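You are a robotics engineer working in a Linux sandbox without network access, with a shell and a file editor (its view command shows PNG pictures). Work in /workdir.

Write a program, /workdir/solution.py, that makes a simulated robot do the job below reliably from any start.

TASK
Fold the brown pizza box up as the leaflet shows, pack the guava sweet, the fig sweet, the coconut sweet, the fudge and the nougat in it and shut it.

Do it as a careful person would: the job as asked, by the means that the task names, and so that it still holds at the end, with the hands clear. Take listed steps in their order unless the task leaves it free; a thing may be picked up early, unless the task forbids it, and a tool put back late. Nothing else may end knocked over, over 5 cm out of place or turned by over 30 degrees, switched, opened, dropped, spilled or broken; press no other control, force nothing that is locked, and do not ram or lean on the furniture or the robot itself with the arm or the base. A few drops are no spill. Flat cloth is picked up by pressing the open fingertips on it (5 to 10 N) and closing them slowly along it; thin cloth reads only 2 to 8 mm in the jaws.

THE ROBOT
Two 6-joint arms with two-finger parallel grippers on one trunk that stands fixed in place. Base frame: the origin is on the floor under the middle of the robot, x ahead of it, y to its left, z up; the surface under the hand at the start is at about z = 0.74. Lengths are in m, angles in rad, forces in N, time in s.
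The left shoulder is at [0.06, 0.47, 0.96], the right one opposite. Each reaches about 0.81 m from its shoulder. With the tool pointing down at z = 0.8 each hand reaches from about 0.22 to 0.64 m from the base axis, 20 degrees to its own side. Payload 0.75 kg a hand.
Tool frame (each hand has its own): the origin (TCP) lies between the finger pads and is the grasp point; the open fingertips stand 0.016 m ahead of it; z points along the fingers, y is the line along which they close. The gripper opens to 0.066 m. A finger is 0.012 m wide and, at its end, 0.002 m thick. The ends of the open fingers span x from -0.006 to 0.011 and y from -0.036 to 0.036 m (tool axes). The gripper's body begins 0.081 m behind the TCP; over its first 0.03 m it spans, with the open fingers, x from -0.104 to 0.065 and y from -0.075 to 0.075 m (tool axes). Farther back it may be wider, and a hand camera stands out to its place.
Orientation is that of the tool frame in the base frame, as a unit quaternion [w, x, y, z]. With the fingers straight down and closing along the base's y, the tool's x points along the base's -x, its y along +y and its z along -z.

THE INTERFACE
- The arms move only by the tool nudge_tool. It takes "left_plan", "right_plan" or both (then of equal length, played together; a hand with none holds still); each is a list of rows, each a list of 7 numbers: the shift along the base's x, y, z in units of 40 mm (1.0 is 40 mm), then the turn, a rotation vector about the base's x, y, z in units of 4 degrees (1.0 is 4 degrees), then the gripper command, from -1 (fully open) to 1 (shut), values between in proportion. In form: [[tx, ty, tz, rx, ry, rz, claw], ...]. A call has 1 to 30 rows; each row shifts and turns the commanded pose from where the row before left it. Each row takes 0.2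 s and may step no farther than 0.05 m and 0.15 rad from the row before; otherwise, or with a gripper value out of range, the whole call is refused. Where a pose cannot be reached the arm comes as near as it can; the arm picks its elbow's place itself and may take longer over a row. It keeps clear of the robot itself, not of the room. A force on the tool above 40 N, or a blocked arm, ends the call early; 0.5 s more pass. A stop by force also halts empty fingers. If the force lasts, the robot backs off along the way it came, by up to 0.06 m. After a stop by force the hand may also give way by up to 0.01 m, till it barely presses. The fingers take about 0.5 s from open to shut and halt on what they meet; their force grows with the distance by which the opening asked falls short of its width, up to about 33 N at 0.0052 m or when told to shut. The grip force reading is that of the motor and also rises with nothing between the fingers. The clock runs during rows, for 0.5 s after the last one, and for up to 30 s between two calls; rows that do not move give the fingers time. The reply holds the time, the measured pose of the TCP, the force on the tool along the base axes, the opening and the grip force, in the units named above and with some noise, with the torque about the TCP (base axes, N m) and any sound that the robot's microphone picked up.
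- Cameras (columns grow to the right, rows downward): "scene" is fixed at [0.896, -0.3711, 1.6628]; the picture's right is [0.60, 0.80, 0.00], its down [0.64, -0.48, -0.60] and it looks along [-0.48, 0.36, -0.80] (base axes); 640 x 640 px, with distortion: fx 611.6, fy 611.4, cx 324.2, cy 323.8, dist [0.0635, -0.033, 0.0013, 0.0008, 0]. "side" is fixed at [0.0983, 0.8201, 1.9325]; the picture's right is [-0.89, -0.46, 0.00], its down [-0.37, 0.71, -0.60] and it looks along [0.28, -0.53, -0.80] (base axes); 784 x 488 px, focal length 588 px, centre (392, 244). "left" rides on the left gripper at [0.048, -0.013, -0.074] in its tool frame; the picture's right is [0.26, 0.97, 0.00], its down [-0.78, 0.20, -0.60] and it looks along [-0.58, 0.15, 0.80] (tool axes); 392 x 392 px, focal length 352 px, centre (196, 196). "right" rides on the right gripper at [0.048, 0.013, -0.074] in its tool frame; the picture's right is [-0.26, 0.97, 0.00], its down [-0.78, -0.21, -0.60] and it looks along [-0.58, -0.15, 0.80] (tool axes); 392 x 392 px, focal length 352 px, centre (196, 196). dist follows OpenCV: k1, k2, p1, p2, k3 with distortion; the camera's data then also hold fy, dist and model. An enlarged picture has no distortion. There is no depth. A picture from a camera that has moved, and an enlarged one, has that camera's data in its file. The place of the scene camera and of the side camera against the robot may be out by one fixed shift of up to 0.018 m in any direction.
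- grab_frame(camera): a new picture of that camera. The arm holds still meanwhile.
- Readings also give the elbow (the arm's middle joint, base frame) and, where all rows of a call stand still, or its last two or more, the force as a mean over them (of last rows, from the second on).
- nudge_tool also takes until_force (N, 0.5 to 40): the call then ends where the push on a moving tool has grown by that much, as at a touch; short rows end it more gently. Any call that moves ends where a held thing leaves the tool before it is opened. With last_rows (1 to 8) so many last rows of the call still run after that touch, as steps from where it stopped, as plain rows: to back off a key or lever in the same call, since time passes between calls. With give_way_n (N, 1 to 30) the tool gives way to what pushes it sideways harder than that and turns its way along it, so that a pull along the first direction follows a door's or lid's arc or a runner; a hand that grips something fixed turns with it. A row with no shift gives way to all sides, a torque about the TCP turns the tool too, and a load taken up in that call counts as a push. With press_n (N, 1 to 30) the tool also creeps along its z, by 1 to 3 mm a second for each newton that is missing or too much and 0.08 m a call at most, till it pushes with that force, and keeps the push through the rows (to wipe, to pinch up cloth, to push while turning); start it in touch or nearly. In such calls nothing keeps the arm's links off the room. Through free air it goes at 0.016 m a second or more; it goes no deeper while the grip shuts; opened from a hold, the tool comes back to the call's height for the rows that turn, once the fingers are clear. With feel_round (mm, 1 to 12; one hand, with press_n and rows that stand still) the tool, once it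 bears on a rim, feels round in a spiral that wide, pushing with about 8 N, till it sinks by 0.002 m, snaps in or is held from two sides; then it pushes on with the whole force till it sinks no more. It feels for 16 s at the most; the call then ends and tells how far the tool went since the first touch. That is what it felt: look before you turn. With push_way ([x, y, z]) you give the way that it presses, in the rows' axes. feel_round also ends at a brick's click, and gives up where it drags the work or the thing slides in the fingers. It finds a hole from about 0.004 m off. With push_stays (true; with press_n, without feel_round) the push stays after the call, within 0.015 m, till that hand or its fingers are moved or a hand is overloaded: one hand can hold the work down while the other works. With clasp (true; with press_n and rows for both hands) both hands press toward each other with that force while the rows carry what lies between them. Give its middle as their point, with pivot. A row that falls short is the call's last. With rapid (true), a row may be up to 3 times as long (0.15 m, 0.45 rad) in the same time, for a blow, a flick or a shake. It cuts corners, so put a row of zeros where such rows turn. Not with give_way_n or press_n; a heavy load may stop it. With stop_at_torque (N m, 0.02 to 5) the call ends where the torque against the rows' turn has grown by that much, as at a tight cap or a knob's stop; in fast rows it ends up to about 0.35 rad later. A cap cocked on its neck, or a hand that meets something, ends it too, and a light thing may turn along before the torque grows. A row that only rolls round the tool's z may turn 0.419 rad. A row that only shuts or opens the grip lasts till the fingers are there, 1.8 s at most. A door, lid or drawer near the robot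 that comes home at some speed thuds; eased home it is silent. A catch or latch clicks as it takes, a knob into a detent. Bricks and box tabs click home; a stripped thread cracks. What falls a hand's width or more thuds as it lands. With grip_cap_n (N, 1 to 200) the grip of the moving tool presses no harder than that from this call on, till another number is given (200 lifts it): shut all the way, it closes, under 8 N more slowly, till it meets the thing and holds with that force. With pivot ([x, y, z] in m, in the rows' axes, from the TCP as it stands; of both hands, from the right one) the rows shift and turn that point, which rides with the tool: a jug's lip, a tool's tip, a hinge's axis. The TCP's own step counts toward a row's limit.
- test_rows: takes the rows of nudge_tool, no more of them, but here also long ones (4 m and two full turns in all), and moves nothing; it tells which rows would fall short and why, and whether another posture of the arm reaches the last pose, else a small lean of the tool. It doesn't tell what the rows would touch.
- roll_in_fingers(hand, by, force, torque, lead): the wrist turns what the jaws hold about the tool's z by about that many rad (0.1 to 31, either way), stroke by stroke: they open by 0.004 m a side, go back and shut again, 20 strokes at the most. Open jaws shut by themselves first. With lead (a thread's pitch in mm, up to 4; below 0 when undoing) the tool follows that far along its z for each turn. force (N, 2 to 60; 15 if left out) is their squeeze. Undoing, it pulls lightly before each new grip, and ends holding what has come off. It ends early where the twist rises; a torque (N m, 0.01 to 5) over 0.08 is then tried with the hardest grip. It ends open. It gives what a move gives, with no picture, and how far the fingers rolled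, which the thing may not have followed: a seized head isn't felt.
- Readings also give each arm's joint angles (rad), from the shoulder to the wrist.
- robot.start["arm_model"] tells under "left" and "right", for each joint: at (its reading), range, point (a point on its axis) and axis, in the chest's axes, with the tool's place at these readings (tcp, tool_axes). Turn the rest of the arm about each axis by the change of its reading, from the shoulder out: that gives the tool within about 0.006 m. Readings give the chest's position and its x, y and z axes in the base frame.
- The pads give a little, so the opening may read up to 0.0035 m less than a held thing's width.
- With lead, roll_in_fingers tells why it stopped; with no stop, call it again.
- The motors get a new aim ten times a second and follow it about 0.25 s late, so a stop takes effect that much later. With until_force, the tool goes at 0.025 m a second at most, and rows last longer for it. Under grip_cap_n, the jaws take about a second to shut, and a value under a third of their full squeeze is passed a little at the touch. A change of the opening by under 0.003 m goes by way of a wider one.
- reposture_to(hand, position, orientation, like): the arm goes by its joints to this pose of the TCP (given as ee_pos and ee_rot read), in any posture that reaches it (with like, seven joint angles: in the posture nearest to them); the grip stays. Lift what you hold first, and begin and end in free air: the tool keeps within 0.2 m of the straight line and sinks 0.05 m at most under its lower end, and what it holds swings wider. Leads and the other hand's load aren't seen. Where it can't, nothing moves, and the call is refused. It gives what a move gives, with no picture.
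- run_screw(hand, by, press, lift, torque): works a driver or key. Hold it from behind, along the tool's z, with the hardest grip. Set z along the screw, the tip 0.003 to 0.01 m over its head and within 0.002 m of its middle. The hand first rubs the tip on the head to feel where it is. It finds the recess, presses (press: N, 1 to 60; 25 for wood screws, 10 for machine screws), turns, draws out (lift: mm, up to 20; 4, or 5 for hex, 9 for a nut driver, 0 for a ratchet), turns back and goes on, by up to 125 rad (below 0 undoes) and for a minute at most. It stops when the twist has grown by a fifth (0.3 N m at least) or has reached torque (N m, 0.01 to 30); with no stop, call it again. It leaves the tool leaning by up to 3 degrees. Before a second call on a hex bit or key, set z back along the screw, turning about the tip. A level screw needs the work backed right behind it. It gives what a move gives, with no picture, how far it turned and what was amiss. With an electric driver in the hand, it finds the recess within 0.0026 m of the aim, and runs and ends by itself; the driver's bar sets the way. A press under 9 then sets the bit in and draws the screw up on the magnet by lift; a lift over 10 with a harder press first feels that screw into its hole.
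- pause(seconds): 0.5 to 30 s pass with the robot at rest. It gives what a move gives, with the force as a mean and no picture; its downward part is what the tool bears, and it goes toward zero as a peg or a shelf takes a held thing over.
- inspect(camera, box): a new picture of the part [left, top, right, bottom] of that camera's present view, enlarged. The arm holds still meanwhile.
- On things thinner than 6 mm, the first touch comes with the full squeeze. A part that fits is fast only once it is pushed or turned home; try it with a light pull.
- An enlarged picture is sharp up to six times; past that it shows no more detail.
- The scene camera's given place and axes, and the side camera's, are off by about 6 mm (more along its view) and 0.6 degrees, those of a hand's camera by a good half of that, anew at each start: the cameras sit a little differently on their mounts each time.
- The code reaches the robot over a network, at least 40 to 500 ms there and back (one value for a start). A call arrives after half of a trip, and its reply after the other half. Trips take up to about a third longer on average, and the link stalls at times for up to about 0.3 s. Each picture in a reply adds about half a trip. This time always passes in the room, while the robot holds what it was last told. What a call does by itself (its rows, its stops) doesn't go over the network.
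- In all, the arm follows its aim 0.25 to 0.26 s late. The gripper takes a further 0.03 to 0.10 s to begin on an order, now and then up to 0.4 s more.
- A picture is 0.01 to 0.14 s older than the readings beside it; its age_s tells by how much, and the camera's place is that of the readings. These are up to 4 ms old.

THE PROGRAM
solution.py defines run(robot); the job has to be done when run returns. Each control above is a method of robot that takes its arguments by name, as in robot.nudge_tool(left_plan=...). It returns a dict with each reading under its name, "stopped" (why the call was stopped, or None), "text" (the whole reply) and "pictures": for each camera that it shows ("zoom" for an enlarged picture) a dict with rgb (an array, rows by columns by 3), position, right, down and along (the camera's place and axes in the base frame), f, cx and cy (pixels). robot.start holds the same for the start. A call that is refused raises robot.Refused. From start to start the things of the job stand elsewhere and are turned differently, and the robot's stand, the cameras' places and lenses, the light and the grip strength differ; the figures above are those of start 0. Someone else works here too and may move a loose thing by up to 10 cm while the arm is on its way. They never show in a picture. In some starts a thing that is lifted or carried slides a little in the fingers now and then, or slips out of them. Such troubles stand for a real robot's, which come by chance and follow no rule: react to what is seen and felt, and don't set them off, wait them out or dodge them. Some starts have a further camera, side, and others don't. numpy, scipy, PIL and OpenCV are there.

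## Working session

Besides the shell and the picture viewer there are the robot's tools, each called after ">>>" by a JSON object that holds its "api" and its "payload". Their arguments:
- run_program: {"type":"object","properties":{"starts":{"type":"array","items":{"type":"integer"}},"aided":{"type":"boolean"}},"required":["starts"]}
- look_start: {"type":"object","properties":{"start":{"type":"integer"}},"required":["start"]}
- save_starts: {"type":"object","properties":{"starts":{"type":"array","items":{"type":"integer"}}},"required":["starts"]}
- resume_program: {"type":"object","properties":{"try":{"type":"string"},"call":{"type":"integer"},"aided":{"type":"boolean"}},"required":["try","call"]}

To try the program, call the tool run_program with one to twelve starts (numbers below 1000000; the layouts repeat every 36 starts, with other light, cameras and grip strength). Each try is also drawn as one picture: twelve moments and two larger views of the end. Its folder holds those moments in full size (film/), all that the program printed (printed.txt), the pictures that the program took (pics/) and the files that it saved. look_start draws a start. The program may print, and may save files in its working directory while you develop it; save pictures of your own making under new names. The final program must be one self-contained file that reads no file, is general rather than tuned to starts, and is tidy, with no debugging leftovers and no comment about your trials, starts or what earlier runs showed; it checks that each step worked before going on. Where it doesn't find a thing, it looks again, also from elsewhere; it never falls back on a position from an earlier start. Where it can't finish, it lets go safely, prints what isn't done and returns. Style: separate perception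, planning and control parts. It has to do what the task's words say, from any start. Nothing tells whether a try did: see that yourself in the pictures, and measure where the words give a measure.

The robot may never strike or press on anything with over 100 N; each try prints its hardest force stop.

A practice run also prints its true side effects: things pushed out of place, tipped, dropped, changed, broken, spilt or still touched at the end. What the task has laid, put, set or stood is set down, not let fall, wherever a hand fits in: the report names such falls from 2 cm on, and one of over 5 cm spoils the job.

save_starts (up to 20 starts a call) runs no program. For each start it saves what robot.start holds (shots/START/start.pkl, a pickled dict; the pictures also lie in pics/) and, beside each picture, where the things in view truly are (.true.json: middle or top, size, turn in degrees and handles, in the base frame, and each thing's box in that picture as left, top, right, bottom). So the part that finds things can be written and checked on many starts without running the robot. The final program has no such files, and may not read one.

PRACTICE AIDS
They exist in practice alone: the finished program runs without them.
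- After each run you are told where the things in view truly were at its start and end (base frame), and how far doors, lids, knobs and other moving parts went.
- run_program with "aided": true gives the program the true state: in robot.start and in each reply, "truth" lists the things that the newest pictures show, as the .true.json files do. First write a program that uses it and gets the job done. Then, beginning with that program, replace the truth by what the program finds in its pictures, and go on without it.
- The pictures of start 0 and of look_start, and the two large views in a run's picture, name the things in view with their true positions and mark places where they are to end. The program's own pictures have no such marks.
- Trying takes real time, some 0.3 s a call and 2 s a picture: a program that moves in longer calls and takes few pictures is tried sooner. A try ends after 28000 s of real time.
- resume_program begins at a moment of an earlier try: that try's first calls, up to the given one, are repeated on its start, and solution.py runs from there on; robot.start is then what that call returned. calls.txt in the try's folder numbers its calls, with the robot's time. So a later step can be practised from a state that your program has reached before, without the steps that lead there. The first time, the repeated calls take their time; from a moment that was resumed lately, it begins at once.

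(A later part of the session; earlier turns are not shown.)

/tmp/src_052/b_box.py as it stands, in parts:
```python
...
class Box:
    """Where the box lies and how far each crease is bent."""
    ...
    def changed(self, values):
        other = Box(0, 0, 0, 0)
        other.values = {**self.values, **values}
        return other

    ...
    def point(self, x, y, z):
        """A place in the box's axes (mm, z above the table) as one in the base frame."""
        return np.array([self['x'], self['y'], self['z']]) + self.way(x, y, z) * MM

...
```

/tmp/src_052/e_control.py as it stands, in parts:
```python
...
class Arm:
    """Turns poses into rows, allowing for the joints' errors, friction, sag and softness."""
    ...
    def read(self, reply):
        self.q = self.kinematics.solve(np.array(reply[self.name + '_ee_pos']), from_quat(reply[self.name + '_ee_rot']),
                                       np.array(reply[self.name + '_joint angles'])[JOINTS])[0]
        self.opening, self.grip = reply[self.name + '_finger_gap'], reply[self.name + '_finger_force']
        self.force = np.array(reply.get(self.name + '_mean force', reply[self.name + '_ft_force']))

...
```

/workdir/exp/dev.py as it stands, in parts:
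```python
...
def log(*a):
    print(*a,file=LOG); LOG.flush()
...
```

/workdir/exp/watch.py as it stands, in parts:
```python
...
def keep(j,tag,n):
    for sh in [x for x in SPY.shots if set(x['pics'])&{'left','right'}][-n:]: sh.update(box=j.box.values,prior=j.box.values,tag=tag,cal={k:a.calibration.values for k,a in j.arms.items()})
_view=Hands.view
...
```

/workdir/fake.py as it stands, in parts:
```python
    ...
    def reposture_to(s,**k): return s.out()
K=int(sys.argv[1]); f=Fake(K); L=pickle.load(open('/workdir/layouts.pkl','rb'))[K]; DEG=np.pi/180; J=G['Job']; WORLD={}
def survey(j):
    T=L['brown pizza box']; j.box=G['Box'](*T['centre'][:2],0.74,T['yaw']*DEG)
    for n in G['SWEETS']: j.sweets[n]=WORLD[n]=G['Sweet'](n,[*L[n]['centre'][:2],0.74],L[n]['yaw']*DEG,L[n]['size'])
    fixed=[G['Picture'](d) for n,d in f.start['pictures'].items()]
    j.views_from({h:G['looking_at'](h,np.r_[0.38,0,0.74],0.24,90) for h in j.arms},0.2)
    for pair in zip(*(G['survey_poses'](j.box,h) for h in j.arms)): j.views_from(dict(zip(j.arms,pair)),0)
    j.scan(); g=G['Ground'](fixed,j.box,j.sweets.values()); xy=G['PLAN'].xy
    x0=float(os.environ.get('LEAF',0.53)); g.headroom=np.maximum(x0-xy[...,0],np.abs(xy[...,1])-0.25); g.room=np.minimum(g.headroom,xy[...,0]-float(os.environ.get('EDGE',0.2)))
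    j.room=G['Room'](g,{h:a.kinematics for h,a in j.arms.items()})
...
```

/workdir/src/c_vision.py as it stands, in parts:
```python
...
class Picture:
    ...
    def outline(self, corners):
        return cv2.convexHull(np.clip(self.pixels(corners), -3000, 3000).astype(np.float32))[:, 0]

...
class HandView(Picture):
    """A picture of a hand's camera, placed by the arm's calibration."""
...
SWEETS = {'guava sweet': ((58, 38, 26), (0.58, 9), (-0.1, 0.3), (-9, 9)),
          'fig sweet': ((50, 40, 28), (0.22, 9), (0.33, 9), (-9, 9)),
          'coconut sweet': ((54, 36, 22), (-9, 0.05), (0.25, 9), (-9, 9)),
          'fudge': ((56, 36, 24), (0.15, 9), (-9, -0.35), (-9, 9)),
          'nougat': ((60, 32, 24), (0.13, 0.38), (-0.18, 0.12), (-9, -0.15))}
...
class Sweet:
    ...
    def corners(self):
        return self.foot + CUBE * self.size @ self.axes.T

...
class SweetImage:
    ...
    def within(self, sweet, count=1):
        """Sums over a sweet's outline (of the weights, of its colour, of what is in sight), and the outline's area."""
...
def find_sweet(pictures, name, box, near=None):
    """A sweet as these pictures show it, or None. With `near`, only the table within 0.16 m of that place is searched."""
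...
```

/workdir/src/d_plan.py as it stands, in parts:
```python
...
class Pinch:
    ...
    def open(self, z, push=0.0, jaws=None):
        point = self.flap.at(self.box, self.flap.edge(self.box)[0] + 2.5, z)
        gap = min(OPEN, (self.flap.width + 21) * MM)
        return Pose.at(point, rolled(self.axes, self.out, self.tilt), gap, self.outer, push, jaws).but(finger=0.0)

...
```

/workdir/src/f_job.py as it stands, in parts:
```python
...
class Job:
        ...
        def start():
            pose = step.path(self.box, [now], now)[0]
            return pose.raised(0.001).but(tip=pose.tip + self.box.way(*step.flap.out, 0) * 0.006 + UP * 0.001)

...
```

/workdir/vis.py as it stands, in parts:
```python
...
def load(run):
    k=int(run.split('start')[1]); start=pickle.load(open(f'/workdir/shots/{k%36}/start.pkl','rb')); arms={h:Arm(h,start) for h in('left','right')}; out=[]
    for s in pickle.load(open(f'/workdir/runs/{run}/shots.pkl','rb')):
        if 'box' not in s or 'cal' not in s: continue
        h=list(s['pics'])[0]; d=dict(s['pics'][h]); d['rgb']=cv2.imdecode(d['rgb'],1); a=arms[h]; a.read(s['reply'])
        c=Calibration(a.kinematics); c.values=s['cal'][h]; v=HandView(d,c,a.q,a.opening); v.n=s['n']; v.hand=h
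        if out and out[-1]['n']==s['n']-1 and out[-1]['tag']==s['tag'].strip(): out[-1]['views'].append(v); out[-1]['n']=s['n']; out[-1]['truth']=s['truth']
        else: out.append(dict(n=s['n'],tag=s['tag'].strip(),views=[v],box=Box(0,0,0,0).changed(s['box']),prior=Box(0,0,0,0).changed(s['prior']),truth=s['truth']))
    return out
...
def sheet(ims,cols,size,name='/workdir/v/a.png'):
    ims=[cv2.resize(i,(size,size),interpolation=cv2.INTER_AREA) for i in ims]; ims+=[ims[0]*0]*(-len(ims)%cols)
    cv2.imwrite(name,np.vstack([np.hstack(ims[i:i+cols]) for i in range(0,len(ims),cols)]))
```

```bash
cd /workdir; cat > L.sh <<'EOF'
#!/bin/bash
sed -e "s/'//g; s/left /L/g; s/right /R/g; s/front /f/g; s/back /b/g; s/  */ /g" /workdir/runs/$1/log.txt | cut -c1-${2:-150} | grep -v -E "${3:-^ [0-9]+ [-0-9]+/[-0-9]+/[-0-9]+/[-0-9]+/[-0-9]+ d}"
EOF
chmod +x L.sh; ./L.sh 054_start142 | grep -v -E "^ (tuck|LID|roll F)"
```

```text
SURVEY #39 t74 at 439,168,162 err -9,-1,0
 gua 276,388,102 h26 err 1,2,2 | fig 394,553,107 h28 err 3,-1,2 | coc 513,462,166 h22 err -0,0,1 | fud 321,-240,166 h24 err -2,1,-2 | nou 526,-356,74 
MARK survey 39
 sight #43 t90 fud 321,-239,168 h24 err -1,2,-0 r 1 0 
 put fud 420,-450,0 h24 err -3,1,-1 unseen
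 ov #56 t115 at 439,168,162 err 0,0,0 sh0.87 
 drag to at 390,50,180 err -21,-21,9
 ov #63 t130 at 410,69,171 err 0,-0,0 sh0.84 
 drag to at 390,50,180 err -4,2,3
 ov #71 t145 at 394,50,177 err -0,1,-0 sh0.85 
 look LS 19(13)
 ov #96 t203 at 381,51,180 err 0,1,-0 sh0.85 LS 85(86) LFE -13(-13) LBE -11(-13)
MARK Fold Lside 96
 STOP #102 row 1 (Lhand): the force on the tool passed its limit at 42 N (the rea
 look RS -1(0)
 look RS 10(10)
 STOP #129 row 3 (Lhand): the force on the tool passed its limit at 40 N (the rea
 look RS 17(16)
 ov #147 t306 at 379,48,180 err -1,0,0 sh0.77 RS 90(91) RFE -36(-34) RBE -35(-34)
MARK Fold Rside 147
 ov #156 t330 at 380,50,181 err -0,1,-0 sh0.79 LS 73(73) LBE 85(88)
MARK Tuck Lbear 156
 ov #166 t356 at 379,50,181 err -0,2,-0 sh0.78 RS 80(82) RBE 88(88)
MARK Tuck Rbear 166
 ov #175 t379 at 381,50,180 err -1,2,-0 sh0.75 LS 75(76) LFE 91(90)
MARK Tuck Lfear 175
 ov #185 t404 at 381,49,180 err -1,2,-0 sh0.76 RS 80(84) RFE 93(92)
MARK Tuck Rfear 185
 ov #198 t431 at 382,49,180 err -0,2,-0 sh0.74 LS 85(85)
MARK True Lside 198
 ov #211 t458 at 381,49,180 err -1,1,-0 sh0.74 RS 90(92)
 ov #222 t482 at 381,49,180 err -0,2,-0 sh0.73 RS 84(85)
MARK True Rside 222
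 look IW 7(8)
 look IW 16(15)
 look IW 14(15)
 253 raise 0/1/15/85/85/89/92 d [0.6 4.9] g0.0 [-202.8 2.5] [-202.8 2.5] F [ 1. -0. -2.] dz0.2
 254 raise 39/1/18/85/85/89/92 d [0.6 5.9] g0.0 [-166.5 50.7] [-166.5 50.7] F [-1. 1. 3.] dz0.4
 255 raise 39/1/18/85/85/89/92 d [0.6 5.9] g31.7 [-175.4 32.4] [-200.4 12.9] F [-1. -0. -2.] dz-0.0
 257 catch 91/64/31/85/86/100/100 d [0.6 5.9] g32.7 [-76.5 52.7] [-104.5 35.9] F [ 9. -10. 30.] dz10.5
 258 catch 82/85/29/85/92/95/97 d [0.6 5.9] g33.1 [-79.1 48.6] [-107.5 31.6] F [ 2. -0. 22.] dz6.2
 259 catch 73/85/26/85/92/106/92 d [0.6 5.9] g32.9 [-85.4 50. ] [-113.7 33.3] F [ 8. -8. 26.] dz7.8
 260 catch 77/83/30/85/92/102/92 d [0.6 5.9] g32.9 [-76.7 48.6] [-105.1 32. ] F [ 5. -6. 24.] dz6.4
 261 leave 40/49/18/87/92/87/92 d [0.6 5.9] g65.9 [-105.1 116.6] [-161.1 81.9] F [ 0. 0. -4.] dz1.8
 rolled 40/49/18
 ov #264 t593 at 384,38,180 err -0,-0,-0 sh0.50 FW 51(40) WT 36(49) IW 19(18)
 ov #267 t598 at 388,38,179 err 4,-0,-1 sh0.57 LS 90(87)
 ov #278 t622 at 389,37,179 err 5,-1,-1 sh0.56 LS 90(86)
 ov #291 t648 at 388,37,179 err 4,-1,-1 sh0.58 LS 87(82)
MARK True Lside 291
 ov #294 t652 at 387,37,179 err 3,-1,-1 sh0.61 RS 86(92)
MARK True Rside 294
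 302 catch 79/79/38/92/92/97/91 d [1.6 0. ] g33.8 [-75.5 45.8] [-104.6 28.5] F [ 5. 0. 20.] dz3.3
 303 fold_ 87/73/81/91/92/90/90 d [1.6 0. ] g32.5 [-67.3 4.5] [-99.8 4.4] F [ 5. -5. 5.] dz-2.6
 304 fold_ 90/71/109/88/92/90/90 d [1.6 1. ] g8.2 [-87.7 4.6] [-95.9 4.6] F [-5. 7. -4.] dz-1.4
 305 seat_ 90/73/107/88/92/90/90 d [1.6 0. ] g9.3 [-87.8 20.5] [-97.1 20.5] F [ 3. -1. -9.] dz2.5
 306 seat_ 90/80/101/89/92/90/90 d [1.6 0. ] g9.1 [-87.2 4.2] [-96.3 4.2] F [-1. 6. 21.] dz-3.8
 307 seat_ 90/77/104/89/92/90/90 d [1.6 0. ] g9.5 [-87.5 18.3] [-97. 18.3] F [ 2. -0. -10.] dz0.3
 308 seat_ 90/80/101/89/92/90/90 d [1.6 0. ] g8.9 [-87.1 3.8] [-96. 3.8] F [-4. 7. 31.] dz-4.2
 309 seat_ 90/76/104/89/92/90/90 d [1.6 0. ] g9.5 [-87.6 17.9] [-97.1 17.9] F [ 1. -0. -9.] dz-0.1
 310 seat_ 90/80/101/89/92/90/90 d [1.6 0. ] g8.9 [-87.4 4. ] [-96.3 3.9] F [ 1. 3. 31.] dz-4.0
 311 seat_ 90/77/104/89/92/90/90 d [1.6 0. ] g9.5 [-88.1 16.7] [-97.6 16.8] F [ 3. -1. -10.] dz-1.3
 312 seat_ 90/80/101/89/92/90/90 d [2.6 0. ] g8.9 [-87.9 4. ] [-96.8 4. ] F [-2. 6. 33.] dz-4.0
 313 seat_ 90/79/100/89/92/90/90 d [2.6 0. ] g29.8 [-79.1 7.9] [-108.9 7.9] F [ 0. 0. -4.] dz-2.1
 314 leave 90/79/100/89/91/90/90 d [2.6 0. ] g65.7 [-103. 117.1] [-158.6 82.1] F [-4. 3. -3.] dz2.1
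 rolled 90/79/100
 ov #317 t713 at 385,38,180 err 1,0,-0 sh0.65 FW 89(90) WT 85(79) IW 95(100)
 TEXT #322 heard: click, click
 ov #325 t726 at 385,38,180 err 2,-0,-0 sh0.63 FW 90(89) WT 85(83) IW 94(96)
MARK Roll fwall 325
 drag to at 378,50,180 err 2,-2,0
 ov #333 t739 at 378,49,180 err 1,-0,-0 sh0.69 
 look LLW 0(0)
 look LLW -2(0)
 look LLW -2(0)
 look LLW 0(0)
 look LLW -0(1)
 look LLW 13(14)
 SETBACK #408 t889 out of reach [fold_flap, hold]
 ov #414 t896 at 387,36,181 err 1,1,-1 sh0.73 LLW 11(14)
 drag to at 378,50,180 err 4,-4,-1
 ov #421 t909 at 376,52,181 err 1,-0,-0 sh0.69 
 look LLW 16(18)
 ov #446 t967 at 376,53,176 err 1,0,-1 sh0.66 LLW 100(102)
MARK Fold Llid wing 446
 drag to at 378,50,180 err 2,0,0
 ov #452 t979 at 377,49,179 err 1,1,-1 sh0.66 
 look RLW 16(16)
 ov #475 t1036 at 374,49,183 err 1,-0,0 sh0.73 RLW 107(99)
MARK Fold Rlid wing 475
 look LF 16(13)
 ov #498 t1089 at 376,53,183 err 2,1,-1 sh0.64 LF 53(57)
MARK Fold lid flap 498
 drag to at 358,30,180 err 5,5,-1
 ov #506 t1103 at 355,24,181 err 0,-1,0 sh0.68 
 sight #509 t1109 gua 276,386,100 h26 err 1,-0,0 l 1 -35 
 put gua 420,420,0 h26 err 4,-3,0 unseen
 sight #523 t1138 gua 416,421,180 h26 err 0,-2,-0 l 1 0 
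 sentry 530 [1.1 0. ] 0.3 sh 0.69/0.71
 put gua 313,67,1 h26 err -3,-0,-1 unseen
 sight #540 t1175 fig 393,552,104 h28 err 2,-1,-1 l 1 0 
 sentry 546 [ 1.2 -0.4] 0.4 sh 0.65/0.71
 put fig 395,69,1 h28 err -3,0,-1 unseen
 sight #555 t1207 coc 514,460,165 h22 err 1,-2,-0 l 1 0 
 sentry 560 [ 1. -0.3] 0.3 sh 0.63/0.67
 put coc 355,20,1 h22 err -1,1,-1 unseen
 sight #569 t1238 fud 422,-450,0 h24 err -1,2,-1 r 1 0 
 sentry 575 [ 1.7 -2.3] 0.3 sh 0.54/0.43
 put fud 397,-27,1 h24 err -1,1,0 unseen
 sight #586 t1273 nou 526,-358,73 h24 err -1,1,-4 r 1 0 
 sentry 591 [ 2.4 -1.3] 0.3 sh 0.56/0.54
 put nou 315,-29,1 h24 err -2,1,-2 unseen
 ov #599 t1302 at 355,24,181 err 0,-1,0 sh0.65 
MARK packed 599
 ov #613 t1334 at 355,27,181 err -0,1,-1 sh0.69 BW 15(0) lid 1(-1) LF 58(58)
 ov #625 t1369 at 354,26,182 err -1,2,-0 sh0.64 BW 45(0) lid 25(28) LF 59(57)
 ajar at 353,28,182 err -2,2,-0 BW 91(90) lid 68(68) LF 55(57) sh0.67
 ov #647 t1432 at 354,30,181 err 0,1,0 sh0.58 BW 91(89) lid 104(93) LF 91(87)
MARK Shut lid 647
END #648 t1444 []
```

```bash
cd /workdir; ./L.sh 054_start133 190 | sed -n '1,8p;/MARK Fold lid flap/,$p' | grep -v -E "^ (tuck|LID|roll F)"
```

```text
SURVEY #39 t66 at 336,157,168 err 4,2,0
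 gua 278,562,55 h26 err -1,-1,-1 | fig 473,470,160 h28 err -1,-1,-1 | coc 237,458,13 h22 err 0,0,3 | fud 454,-256,70 h24 err 3,1,1 | nou 159,342,110 h24 err -133,628,15
MARK survey 39
 sight #43 t77 fud 455,-256,69 h24 err 3,1,0 r 1 0 
 put fud 420,-450,0 h24 err 9,-1,0 unseen
 ov #58 t104 at 336,156,168 err -0,-0,0 sh0.84 
 drag to at 382,130,180 err 4,3,9
 ov #66 t117 at 376,128,172 err 1,0,-0 sh0.89 
MARK Fold lid flap 333
 drag to at 358,30,180 err 1,5,-1
 ov #341 t707 at 359,23,181 err 2,-3,0 sh0.58 
 sight #344 t715 gua 278,562,56 h26 err -1,-1,-0 l 1 -15 
 put gua 420,570,0 h26 err 2,-2,0 unseen
 sight #357 t738 gua 417,571,180 h26 err -1,-1,-0 l 1 0 
 sentry 362 [ 1.2 -2.4] 0.0 sh 0.62/0.54
 put gua 318,66,1 h26 err -0,0,0 unseen
 sight #373 t768 fig 473,470,160 h28 err -1,-1,-1 l 1 0 
 sentry 378 [ 0.6 -2.7] -0.1 sh 0.59/0.54
 put fig 400,68,1 h28 err -1,-1,0 unseen
 sight #386 t793 coc 236,457,11 h22 err -1,-1,1 l 1 -25 
 put coc 420,450,0 h22 err -1,0,0 unseen
 sight #399 t816 coc 419,449,1 h22 err -1,-1,1 l 1 0 
 sentry 405 [ 0.9 -3.1] -0.0 sh 0.59/0.58
 put coc 360,19,1 h22 err -0,-0,1 unseen
 sight #413 t844 fud 416,-449,0 h24 err 5,0,0 r 1 0 
 sentry 418 [ 1.5 -0.1] 0.4 sh 0.39/0.41
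 put fud 402,-28,1 h24 err -2,1,0 unseen
 TEXT #426 Lhand out of reach, approached as far as the arm can: row 19 (row 19: the arm would meet the robots body; short by 0.015 m and 0.0 rad)
 SETBACK #426 t871 a hand fell short [pack_one, g, sight, go, play, play, send]
 TEXT #430 Lhand out of reach, approached as far as the arm can: row 4 (row 4: the arm would meet the robots body; short by 0.012 m and 0.0 rad)
 SETBACK #430 t876 a hand fell short [pack_one, g, sight, go, play, play, send]
 TEXT #434 Lhand out of reach, approached as far as the arm can: row 4 (row 4: the arm would meet the robots body; short by 0.013 m and 0.0 rad)
 SETBACK #434 t881 a hand fell short [pack_one, g, sight, go, play, play, send]
 TEXT #438 Lhand out of reach, approached as far as the arm can: row 4 (row 4: the arm would meet the robots body; short by 0.013 m and 0.0 rad)
 SETBACK #438 t886 a hand fell short [pack_one, g, sight, go, play, play, send]
 TEXT #442 Lhand out of reach, approached as far as the arm can: row 4 (row 4: the arm would meet the robots body; short by 0.013 m and 0.0 rad)
 SETBACK #442 t892 a hand fell short [pack_one, g, sight, go, play, play, send]
 ov #448 t900 at 360,24,181 err 2,-2,0 sh0.53 
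 TEXT #449 Lhand out of reach, approached as far as the arm can: row 19 (row 19: the arm would meet the robots body; short by 0.013 m and 0.017 rad)
 SETBACK #449 t907 a hand fell short [pack_one, g, sight, go, play, play, send]
 TEXT #453 Lhand out of reach, approached as far as the arm can: row 4 (row 4: the arm would meet the robots body; short by 0.012 m and 0.0 rad)
 SETBACK #453 t913 a hand fell short [pack_one, g, sight, go, play, play, send]
 TEXT #457 Lhand out of reach, approached as far as the arm can: row 4 (row 4: the arm would meet the robots body; short by 0.013 m and 0.0 rad)
 SETBACK #457 t918 a hand fell short [pack_one, g, sight, go, play, play, send]
 TEXT #461 Lhand out of reach, approached as far as the arm can: row 4 (row 4: the arm would meet the robots body; short by 0.011 m and 0.0 rad)
 SETBACK #461 t923 a hand fell short [pack_one, g, sight, go, play, play, send]
 TEXT #465 Lhand out of reach, approached as far as the arm can: row 4 (row 4: the arm would meet the robots body; short by 0.013 m and 0.0 rad)
 SETBACK #465 t929 a hand fell short [pack_one, g, sight, go, play, play, send]
 ov #471 t937 at 360,23,181 err 2,-3,0 sh0.60 
 TEXT #472 Lhand out of reach, approached as far as the arm can: row 19 (row 19: the arm would meet the robots body; short by 0.013 m and 0.017 rad)
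 SETBACK #472 t943 a hand fell short [pack_one, g, sight, go, play, play, send]
 TEXT #476 Lhand out of reach, approached as far as the arm can: row 4 (row 4: the arm would meet the robots body; short by 0.013 m and 0.0 rad)
 SETBACK #476 t948 a hand fell short [pack_one, g, sight, go, play, play, send]
 TEXT #480 Lhand out of reach, approached as far as the arm can: row 4 (row 4: the arm would meet the robots body; short by 0.013 m and 0.0 rad)
 SETBACK #480 t953 a hand fell short [pack_one, g, sight, go, play, play, send]
 TEXT #484 Lhand out of reach, approached as far as the arm can: row 4 (row 4: the arm would meet the robots body; short by 0.013 m and 0.0 rad)
 SETBACK #484 t959 a hand fell short [pack_one, g, sight, go, play, play, send]
 TEXT #488 Lhand out of reach, approached as far as the arm can: row 4 (row 4: the arm would meet the robots body; short by 0.014 m and 0.0 rad)
 SETBACK #488 t964 a hand fell short [pack_one, g, sight, go, play, play, send]
 ov #494 t973 at 360,23,181 err 2,-3,0 sh0.54 
MARK packed 494
 ov #507 t1002 at 360,25,181 err 2,0,0 sh0.56 BW 15(0) lid 0(-1) LF 58(58)
 ov #521 t1037 at 360,22,181 err 1,-3,-0 sh0.42 BW 45(0) lid 25(28) LF 58(58)
 ajar at 358,24,182 err -1,2,1 BW 91(90) lid 64(64) LF 60(58) sh0.59
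 ov #542 t1097 at 355,25,182 err -4,1,1 sh0.63 BW 86(88) lid 91(94) LF 90(85)
MARK Shut lid 542
END #543 t1103 [pack the nougat]
```

```bash
cd /workdir; ./L.sh 054_start140 170 | grep -E "SURVEY|gua .*fig|raise|catch|fold_|seat_|SETB|STOP|sentry|look (IW|L|R)|MARK (Fold|Roll)|TEXT" | head -70; ./L.sh 054_start133 170 | grep -E "raise|catch|fold_|seat_|look IW"; for d in runs/0[345]*; do [ -f $d/shots.pkl ] && grep -q "^SURVEY" $d/log.txt && echo -n "$(basename $d) "; done
```

```text
SURVEY #39 t72 at 327,99,196 err 3,-3,-1
 gua 434,345,134 h26 err 3,-2,-0 | fig 527,451,131 h28 err 6,-3,-3 | coc 379,442,161 h22 err 7,-0,-4 | fud 330,-448,98 h24 err -8,2,-5 | nou 501,-399,21 h24 err -7,-0,-3
 look LS 6(6)
 look LS 15(13)
MARK Fold Lside 92
 look RS 13(12)
MARK Fold Rside 120
 look IW 8(8)
 look IW 15(15)
 look IW 15(15)
 211 raise 0/1/15/86/88/91/87 d [ 0.2 -0.2] g0.0 [-201.7 2.5] [-201.7 2.5] F [ 1. 0. -2.] dz-0.4
 213 raise 40/1/17/86/88/91/87 d [ 1.2 -0.3] g0.0 [-165. 50.1] [-165. 50.1] F [-1. 0. 2.] dz-0.2
 214 raise 40/1/17/86/88/91/87 d [ 1.2 -0.3] g32.1 [-175. 31.9] [-200.3 12.2] F [ 0. 0. -0.] dz-0.6
 216 catch 89/98/37/90/88/91/90 d [ 1.2 -0.3] g33.5 [-78.3 40.2] [-107.3 23.4] F [-1. 3. 13.] dz-2.0
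 217 fold_ 89/97/55/90/88/90/90 d [ 1.2 -0.3] g32.4 [-65. 6.8] [-97.4 6.8] F [ 3. -3. 3.] dz-0.2
 218 fold_ 90/71/109/90/88/90/90 d [1.3 0.7] g8.4 [-86.4 4.9] [-94.8 4.9] F [-5. 9. -3.] dz-1.1
 219 seat_ 90/71/109/90/88/90/90 d [ 2.2 -1.3] g9.5 [-86.8 16.2] [-96.3 16.2] F [ 0. 2. -10.] dz-1.8
 TEXT #220 heard: click, click
 220 seat_ 90/82/98/90/90/90/90 d [ 3.2 -1.4] g8.9 [-88.5 2.2] [-97.4 2.2] F [-2. 6. 16.] dz-5.8
 221 seat_ 90/82/97/90/90/90/90 d [ 4.2 -1.4] g30.0 [-80.8 6.3] [-110.8 6.5] F [-0. 1. -3.] dz-3.6
MARK Roll fwall 230
 look LLW -2(1)
 STOP #259 row 7 (Rhand): the force on the tool passed its limit at 40 N (the re
 look LLW -2(11)
 look LLW 22(16)
MARK Fold Llid wing 287
 look RLW 18(16)
MARK Fold Rlid wing 332
 look LF 1(13)
 STOP #351 row 3 (Rhand): the force on the tool passed its limit at 44 N (the re
 SETBACK #357 t800 the box is not where it was [fold_flap, lift_edge]
MARK Fold lid flap 373
 sentry 389 [ 0.1 -4.4] 0.1 sh 0.50/0.45
 sentry 402 [ 0.2 -4.7] 0.1 sh 0.47/0.36
 sentry 418 [ 1. -4.9] 0.3 sh 0.49/0.41
 sentry 435 [-0.7 -1.7] -0.0 sh 0.57/0.52
 STOP #449 row 8 (Rhand): the held thing Lthe tool; the commanded pose is no
 SETBACK #449 t998 stopped in row 8 (Rhand): the held thing Lthe tool; [pack_one, g, carry, put, follow_box, go, play, play, send]
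 sentry 464 [-1.1 -0.6] -0.1 sh 0.58/0.59
 look IW 10(10)
 look IW 9(10)
 207 raise -0/0/10/86/87/89/90 d [1.3 2.4] g0.0 [-202.9 0.7] [-202.9 0.7] F [-0. -0. -0.] dz0.2
 208 raise 41/6/14/86/87/89/90 d [1.3 2.4] g0.0 [-166.9 50.7] [-166.9 50.7] F [-1. 2. 3.] dz0.4
 209 raise 41/6/14/86/87/89/90 d [1.3 2.4] g32.1 [-175.1 30.6] [-200.4 11. ] F [-1. 1. -1.] dz-1.8
 211 catch 90/98/30/90/87/91/91 d [1.3 2.4] g33.5 [-78.6 42.9] [-107.6 26.2] F [-2. 3. 15.] dz0.7
 212 fold_ 90/97/59/90/87/90/90 d [1.3 2.4] g32.7 [-66.8 4.3] [-99.5 4.4] F [ 4. -3. 3.] dz-2.7
 213 fold_ 90/70/110/90/87/90/90 d [1.3 2.4] g8.4 [-86.2 4.5] [-94.6 4.4] F [-6. 9. -2.] dz-1.5
 214 seat_ 90/70/110/90/87/90/90 d [2.4 1.4] g8.4 [-86.7 11.4] [-95.1 11.4] F [ -4. 8. -15.] dz-6.6
 215 seat_ 90/74/107/90/87/90/90 d [4.4 0.5] g8.4 [-87.9 4.1] [-96.3 4.1] F [ 2. 4. 25.] dz-3.9
 216 seat_ 90/74/106/90/87/90/90 d [4.4 0.5] g8.4 [-87.9 10.5] [-96.3 10.6] F [ -1. 5. -15.] dz-7.4
 217 seat_ 90/78/102/90/87/90/90 d [5.4 0.6] g8.4 [-88.3 3.9] [-96.7 3.9] F [ 2. 5. 28.] dz-4.1
 218 seat_ 90/79/102/90/87/90/90 d [ 4.5 -0.5] g8.4 [-88.3 10.4] [-96.7 10.5] F [ -0. 5. -14.] dz-7.5
 219 seat_ 90/81/100/90/87/90/90 d [ 5.5 -0.4] g8.4 [-88.6 3.3] [-97. 3.3] F [ 2. 4. 33.] dz-4.7
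 220 seat_ 90/81/98/90/87/90/90 d [ 5.5 -0.4] g30.2 [-80.4 5.3] [-110.6 5.7] F [ 0. -0. -4.] dz-4.5
032_start0 032_start22 032_start30 032_start9 033_start36 033_start45 033_start48 033_start58 033_start65 033_start66 039_start101 039_start81 039_start84 039_start94 040_start39 040_start49 040_start53 040_start57 045_start43 045_start50 045_start52 045_start62 054_start119 054_start133 054_start140 054_start142 
```

```bash
cd /workdir; cat > /tmp/surv.py <<'EOF'
"""survey views of the recorded runs"""
exec(open('/workdir/vis.py').read())
LAY=pickle.load(open('/workdir/layouts.pkl','rb'))
RUNS='032_start0 032_start22 032_start30 032_start9 033_start36 033_start45 033_start48 033_start58 033_start65 033_start66 039_start101 039_start81 039_start84 039_start94 040_start39 040_start49 040_start53 040_start57 045_start43 045_start50 045_start52 045_start62 054_start119 054_start133 054_start140 054_start142'.split()
def survey_of(run):
    k=int(run.split('start')[1]); start=pickle.load(open(f'/workdir/shots/{k%36}/start.pkl','rb')); arms={h:Arm(h,start) for h in('left','right')}
    st=pickle.load(open(f'/workdir/runs/{run}/state.pkl','rb')); n0=min(st); job=st[n0]['job']; box=Box(0,0,0,0).changed(job['box']['values'])
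    for h in arms: arms[h].calibration.values=job['hands']['arms'][h]['calibration']['values']
    shots=[s for s in pickle.load(open(f'/workdir/runs/{run}/shots.pkl','rb')) if s['n']<=n0 and list(s['pics'])[0] in arms]
    views=[]
    for s in shots[:2]+shots[-8:]:
        h=list(s['pics'])[0]; d=dict(s['pics'][h]); d['rgb']=cv2.imdecode(d['rgb'],1); a=arms[h]; a.read(s['reply']); views.append(HandView(d,a.calibration,a.q,a.opening))
    off=box.point(0,0,0)[:2]-LAY[k%36]['brown pizza box']['centre'][:2]
    return views[2:]+views[:2],box,{n:np.array(LAY[k%36][n]['centre'][:2])+off for n in SWEETS},len(shots)
EOF
cat > /tmp/b1.py <<'EOF'
exec(open('/tmp/surv.py').read())
import sys
f0=fit_sweet; REC=[]
def fit_sweet(images,start):
    s,q=f0(images,start); REC.append((s,q,len(images))); return s,q
for run in RUNS[int(sys.argv[1])::2]:
    views,box,T,n=survey_of(run); out=[]
    for name in SWEETS:
        REC.clear(); s=find_sweet(views,name,box)
        good=[(round(q,2),i//3) for i,(x,q,_) in enumerate(REC) if np.linalg.norm(x.foot[:2]-T[name])<0.025]
        bad=[(round(q,2),(x.foot[:2]*1000).round().astype(int).tolist()) for x,q,_ in REC if np.linalg.norm(x.foot[:2]-T[name])>=0.04 and q>0.3]
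        ok=s is not None and np.linalg.norm(s.foot[:2]-T[name])<0.025
        out.append('%s%s %s%s'%('' if ok else '**',name[:3],'%.2f#%d'%max(good) if good else '-',' bad %.2f%s'%max(bad) if bad else ''))
    print(run,n,' | '.join(out),flush=True)
EOF
export OMP_NUM_THREADS=1 OPENBLAS_NUM_THREADS=1; (python3 /tmp/b1.py 0 > /tmp/b1_0.txt & python3 /tmp/b1.py 1 > /tmp/b1_1.txt; wait); sort /tmp/b1_?.txt
```

```text
032_start0 26 gua 0.85#0 | fig 0.92#0 | coc 0.86#0 | fud 0.76#1 | nou 0.84#1
032_start22 26 gua 0.80#1 | fig 0.87#0 | coc 0.98#0 | fud 0.81#0 | nou 0.77#5
032_start30 26 gua 0.76#0 | fig 0.87#0 | coc 0.87#0 | fud 0.89#0 | nou 0.81#1 bad 0.51[150, -265]
032_start9 26 gua 0.84#0 | fig 0.91#0 | coc 0.88#0 | fud 0.93#0 | nou 1.25#0
033_start36 26 gua 0.82#0 | fig 0.93#0 | coc 0.90#0 | fud 0.76#1 | nou 0.82#2 bad 0.49[213, -160]
033_start45 26 gua 0.85#0 | fig 0.98#0 | coc 0.89#0 | fud 0.89#0 | nou 1.27#1
033_start48 26 gua 0.75#1 | fig 0.87#0 | coc 0.85#0 bad 0.80[816, 671] | fud 0.76#0 | nou 0.84#0
033_start58 26 gua 0.77#1 | fig 0.86#0 | coc 0.89#0 | fud 0.83#0 | nou 0.77#1
033_start65 26 gua 0.66#0 | fig 0.87#0 | coc 0.82#1 | fud 0.80#0 | nou 0.84#0
033_start66 26 gua 0.74#0 | fig 0.85#0 | coc 0.84#0 | fud 0.94#0 | nou 0.85#1 bad 0.52[149, -276]
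039_start101 26 gua 0.72#1 | fig 0.88#0 | coc 0.85#0 | fud 0.80#0 | nou 0.89#0
039_start81 26 gua 0.81#1 | fig 0.91#0 | coc 0.84#0 | fud 0.90#0 | nou 1.68#0
039_start84 26 gua 0.78#1 | fig 0.89#0 | coc 0.85#0 | fud 0.77#0 | **nou 0.84#0 bad 0.97[188, -51]
039_start94 26 gua 0.78#1 | fig 0.95#0 | coc 0.86#0 | fud 0.84#0 | nou 0.76#0
040_start39 26 gua 0.74#1 | fig 0.79#1 | coc 0.83#0 | fud 0.84#1 | nou 0.80#5
040_start49 26 gua 0.91#1 | fig 0.85#0 | coc 0.87#0 | fud 0.77#0 | nou 0.81#1
040_start53 26 gua 0.76#1 | fig 0.81#0 | coc 0.86#0 | fud 0.74#0 | **nou 0.84#2 bad 1.13[182, -165]
040_start57 26 gua 0.78#0 | fig 0.83#0 | coc 0.93#0 | fud 0.67#0 | nou 0.78#3 bad 0.44[196, -66]
045_start43 26 gua 0.83#0 | fig 0.85#0 | coc 0.86#0 | fud 0.85#0 | nou 1.14#0
045_start50 26 gua 0.81#0 | fig 0.88#0 | coc 0.97#0 | fud 0.83#1 | nou 0.87#2 bad 0.35[740, -103]
045_start52 26 gua 0.85#0 | fig 0.88#0 | coc 0.89#0 | fud 0.77#1 | nou 0.94#1
045_start62 26 gua 0.82#1 | fig 0.84#0 | coc 0.90#0 | fud 0.98#0 | nou 0.85#0
054_start119 26 gua 0.76#0 | fig 0.84#0 | **coc 0.82#0 bad 0.87[788, 638] | fud 0.83#0 | nou 0.91#2
054_start133 26 gua 0.84#0 | fig 0.86#0 | coc 0.93#0 | fud 0.82#0 | **nou 0.71#3 bad 618.28[159, 342]
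054_start140 26 gua 0.78#0 | fig 0.85#0 | coc 1.00#0 | fud 0.86#0 | **nou 0.80#0 bad 2.06[164, 305]
054_start142 26 gua 0.80#1 | fig 0.88#0 | coc 0.88#0 | fud 0.87#0 | nou 0.77#1 bad 0.45[184, 133]
```

```bash
cd /workdir; python3 - <<'EOF'
exec(open('/tmp/surv.py').read())
P=np.array([LAY[k][n]['centre'][:2] for k in range(36) for n in SWEETS]); print('x',P[:,0].min()*1000,P[:,0].max()*1000,'y',P[:,1].min()*1000,P[:,1].max()*1000,'reach',np.hypot(P[:,0]-.06,abs(P[:,1])-.47).max()*1000)
f0=fit_sweet; REC=[]
def fit_sweet(images,start):
    s,q=f0(images,start); REC.append((s,q,images)); return s,q
ims=[]
for run,name in (('054_start119','coconut sweet'),('033_start48','coconut sweet'),('039_start84','nougat'),('040_start53','nougat'),('054_start133','nougat'),('054_start140','nougat'),('033_start66','nougat')):
    views,box,T,n=survey_of(run); REC.clear(); find_sweet(views,name,box)
    s,q,images=max((r for r in REC if np.linalg.norm(r[0].foot[:2]-T[name])>0.04),key=lambda r:r[1])
    W=[i.within(s,3) for i in images]; print(run,round(q,2),s.size*1000,[(np.round(w).tolist(),round(a)) for w,a in W])
    for i in sorted(range(len(W)),key=lambda i:-W[i][0][2]/W[i][1])[:2 if len(ims)>3 else 1]:
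        v=images[i].picture; x=np.clip(v.rgb*1.3,0,255).astype(np.uint8)[...,::-1].copy(); x[images[i].own]=x[images[i].own]//2+np.array([100,0,100],np.uint8); cv2.polylines(x,[np.round(v.outline(s.corners())).astype(np.int32)],True,(0,255,255),1); ims.append(x)
sheet(ims,4,392)
EOF
```

```text
x 215.0 744.0 y -527.0 562.0 reach 709.6315945615725
054_start119 0.87 [36. 22. 54.] [([1558.0, 1231.0, 906.0], 1385)]
033_start48 0.8 [54. 22. 36.] [([1011.0, 347.0, 829.0], 1381)]
039_start84 0.97 [60. 24. 32.] [([2380.0, 1678.0, 3432.0], 2889), ([0.0, 0.0, 0.0], 2243), ([1.0, 0.0, 1.0], 3457)]
040_start53 1.13 [32. 24. 60.] [([589.0, -52.0, -717.0], 4140), ([794.0, 384.0, 1410.0], 1618)]
054_start133 618.28 [60. 32. 24.] [([849.0, 1107.0, 1773.0], 2631), ([0.0, 0.0, 0.0], 3341), ([-94.0, 0.0, 102.0], 899)]
054_start140 2.06 [60. 32. 24.] [([795.0, 939.0, 2063.0], 2828), ([124.0, 184.0, 657.0], 862)]
033_start66 0.52 [60. 32. 24.] [([463.0, 229.0, 956.0], 2968), ([643.0, 634.0, 772.0], 1035)]
```

View /workdir/v/a.png

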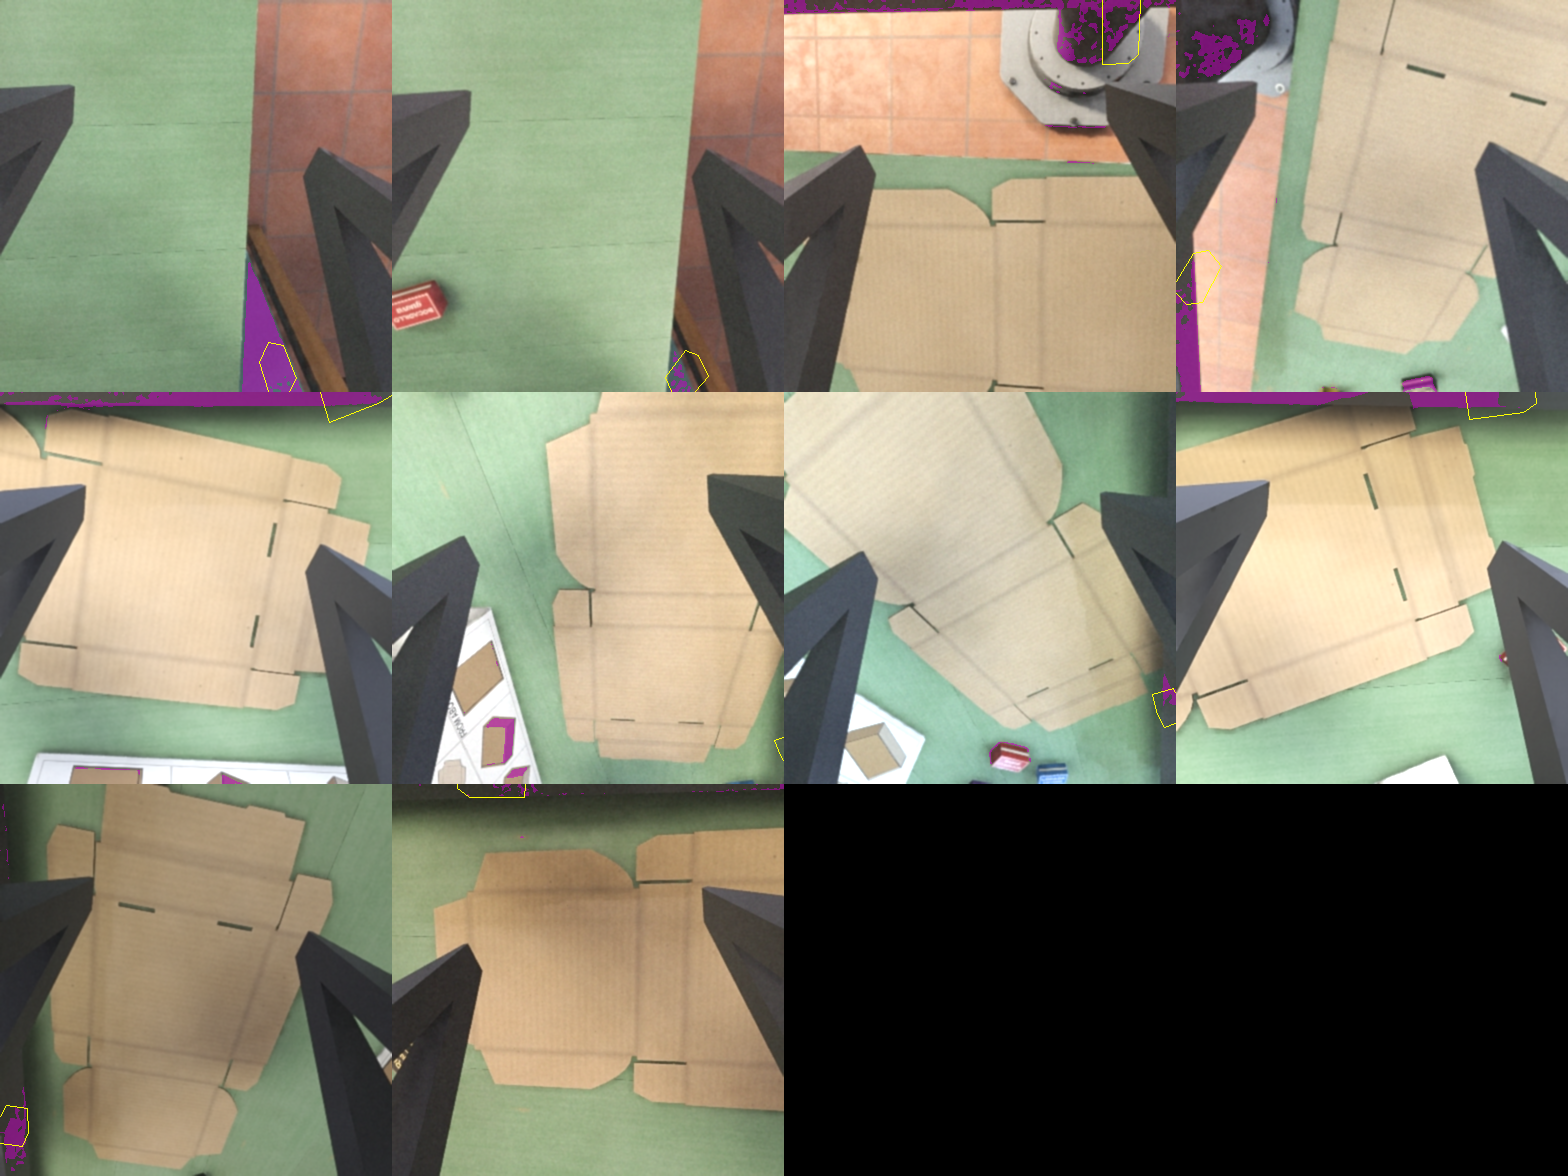

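```bash
cd /workdir; ls; cat S.sh mk.sh; wc -l src/*; cat /tmp/b1.py; cat /tmp/surv.py
```

```text
L.sh
S.sh
allfake.sh
an1.pkl
an1.py
an2.py
an3.py
an4.py
an5.pkl
an5.py
an6.py
cal30.pkl
cal_005_start21.pkl
cal_005_start30.pkl
devutil.py
exp
fake.py
flatfit.py
kin.py
layouts.pkl
lg.sh
lib.py
mk.sh
pics
runs
shots
solution.py
src
start0
t1.py
t2.py
t3.py
t4.py
t5.py
t6.py
t7.py
tile.py
v
vis.py
S="src/a_base.py src/b_box.py src/c_vision.py src/d_plan.py src/d_steps.py src/e_control.py src/f_job.py"; D="$S exp/dev.py exp/watch.py exp/trace.py"
#!/bin/bash
cat "$@" > /workdir/solution.py; python3 -c "import ast;ast.parse(open('/workdir/solution.py').read())"; date
   110 src/a_base.py
   139 src/b_box.py
   466 src/c_vision.py
   403 src/d_plan.py
   326 src/d_steps.py
   213 src/e_control.py
   564 src/f_job.py
    11 src/g_main.py
  2232 total
exec(open('/tmp/surv.py').read())
import sys
f0=fit_sweet; REC=[]
def fit_sweet(images,start):
    s,q=f0(images,start); REC.append((s,q,len(images))); return s,q
for run in RUNS[int(sys.argv[1])::2]:
    views,box,T,n=survey_of(run); out=[]
    for name in SWEETS:
        REC.clear(); s=find_sweet(views,name,box)
        good=[(round(q,2),i//3) for i,(x,q,_) in enumerate(REC) if np.linalg.norm(x.foot[:2]-T[name])<0.025]
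        bad=[(round(q,2),(x.foot[:2]*1000).round().astype(int).tolist()) for x,q,_ in REC if np.linalg.norm(x.foot[:2]-T[name])>=0.04 and q>0.3]
        ok=s is not None and np.linalg.norm(s.foot[:2]-T[name])<0.025
        out.append('%s%s %s%s'%('' if ok else '**',name[:3],'%.2f#%d'%max(good) if good else '-',' bad %.2f%s'%max(bad) if bad else ''))
    print(run,n,' | '.join(out),flush=True)
"""survey views of the recorded runs"""
exec(open('/workdir/vis.py').read())
LAY=pickle.load(open('/workdir/layouts.pkl','rb'))
RUNS='032_start0 032_start22 032_start30 032_start9 033_start36 033_start45 033_start48 033_start58 033_start65 033_start66 039_start101 039_start81 039_start84 039_start94 040_start39 040_start49 040_start53 040_start57 045_start43 045_start50 045_start52 045_start62 054_start119 054_start133 054_start140 054_start142'.split()
def survey_of(run):
    k=int(run.split('start')[1]); start=pickle.load(open(f'/workdir/shots/{k%36}/start.pkl','rb')); arms={h:Arm(h,start) for h in('left','right')}
    st=pickle.load(open(f'/workdir/runs/{run}/state.pkl','rb')); n0=min(st); job=st[n0]['job']; box=Box(0,0,0,0).changed(job['box']['values'])
    for h in arms: arms[h].calibration.values=job['hands']['arms'][h]['calibration']['values']
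    shots=[s for s in pickle.load(open(f'/workdir/runs/{run}/shots.pkl','rb')) if s['n']<=n0 and list(s['pics'])[0] in arms]
    views=[]
    for s in shots[:2]+shots[-8:]:
        h=list(s['pics'])[0]; d=dict(s['pics'][h]); d['rgb']=cv2.imdecode(d['rgb'],1); a=arms[h]; a.read(s['reply']); views.append(HandView(d,a.calibration,a.q,a.opening))
    off=box.point(0,0,0)[:2]-LAY[k%36]['brown pizza box']['centre'][:2]
    return views[2:]+views[:2],box,{n:np.array(LAY[k%36][n]['centre'][:2])+off for n in SWEETS},len(shots)
```

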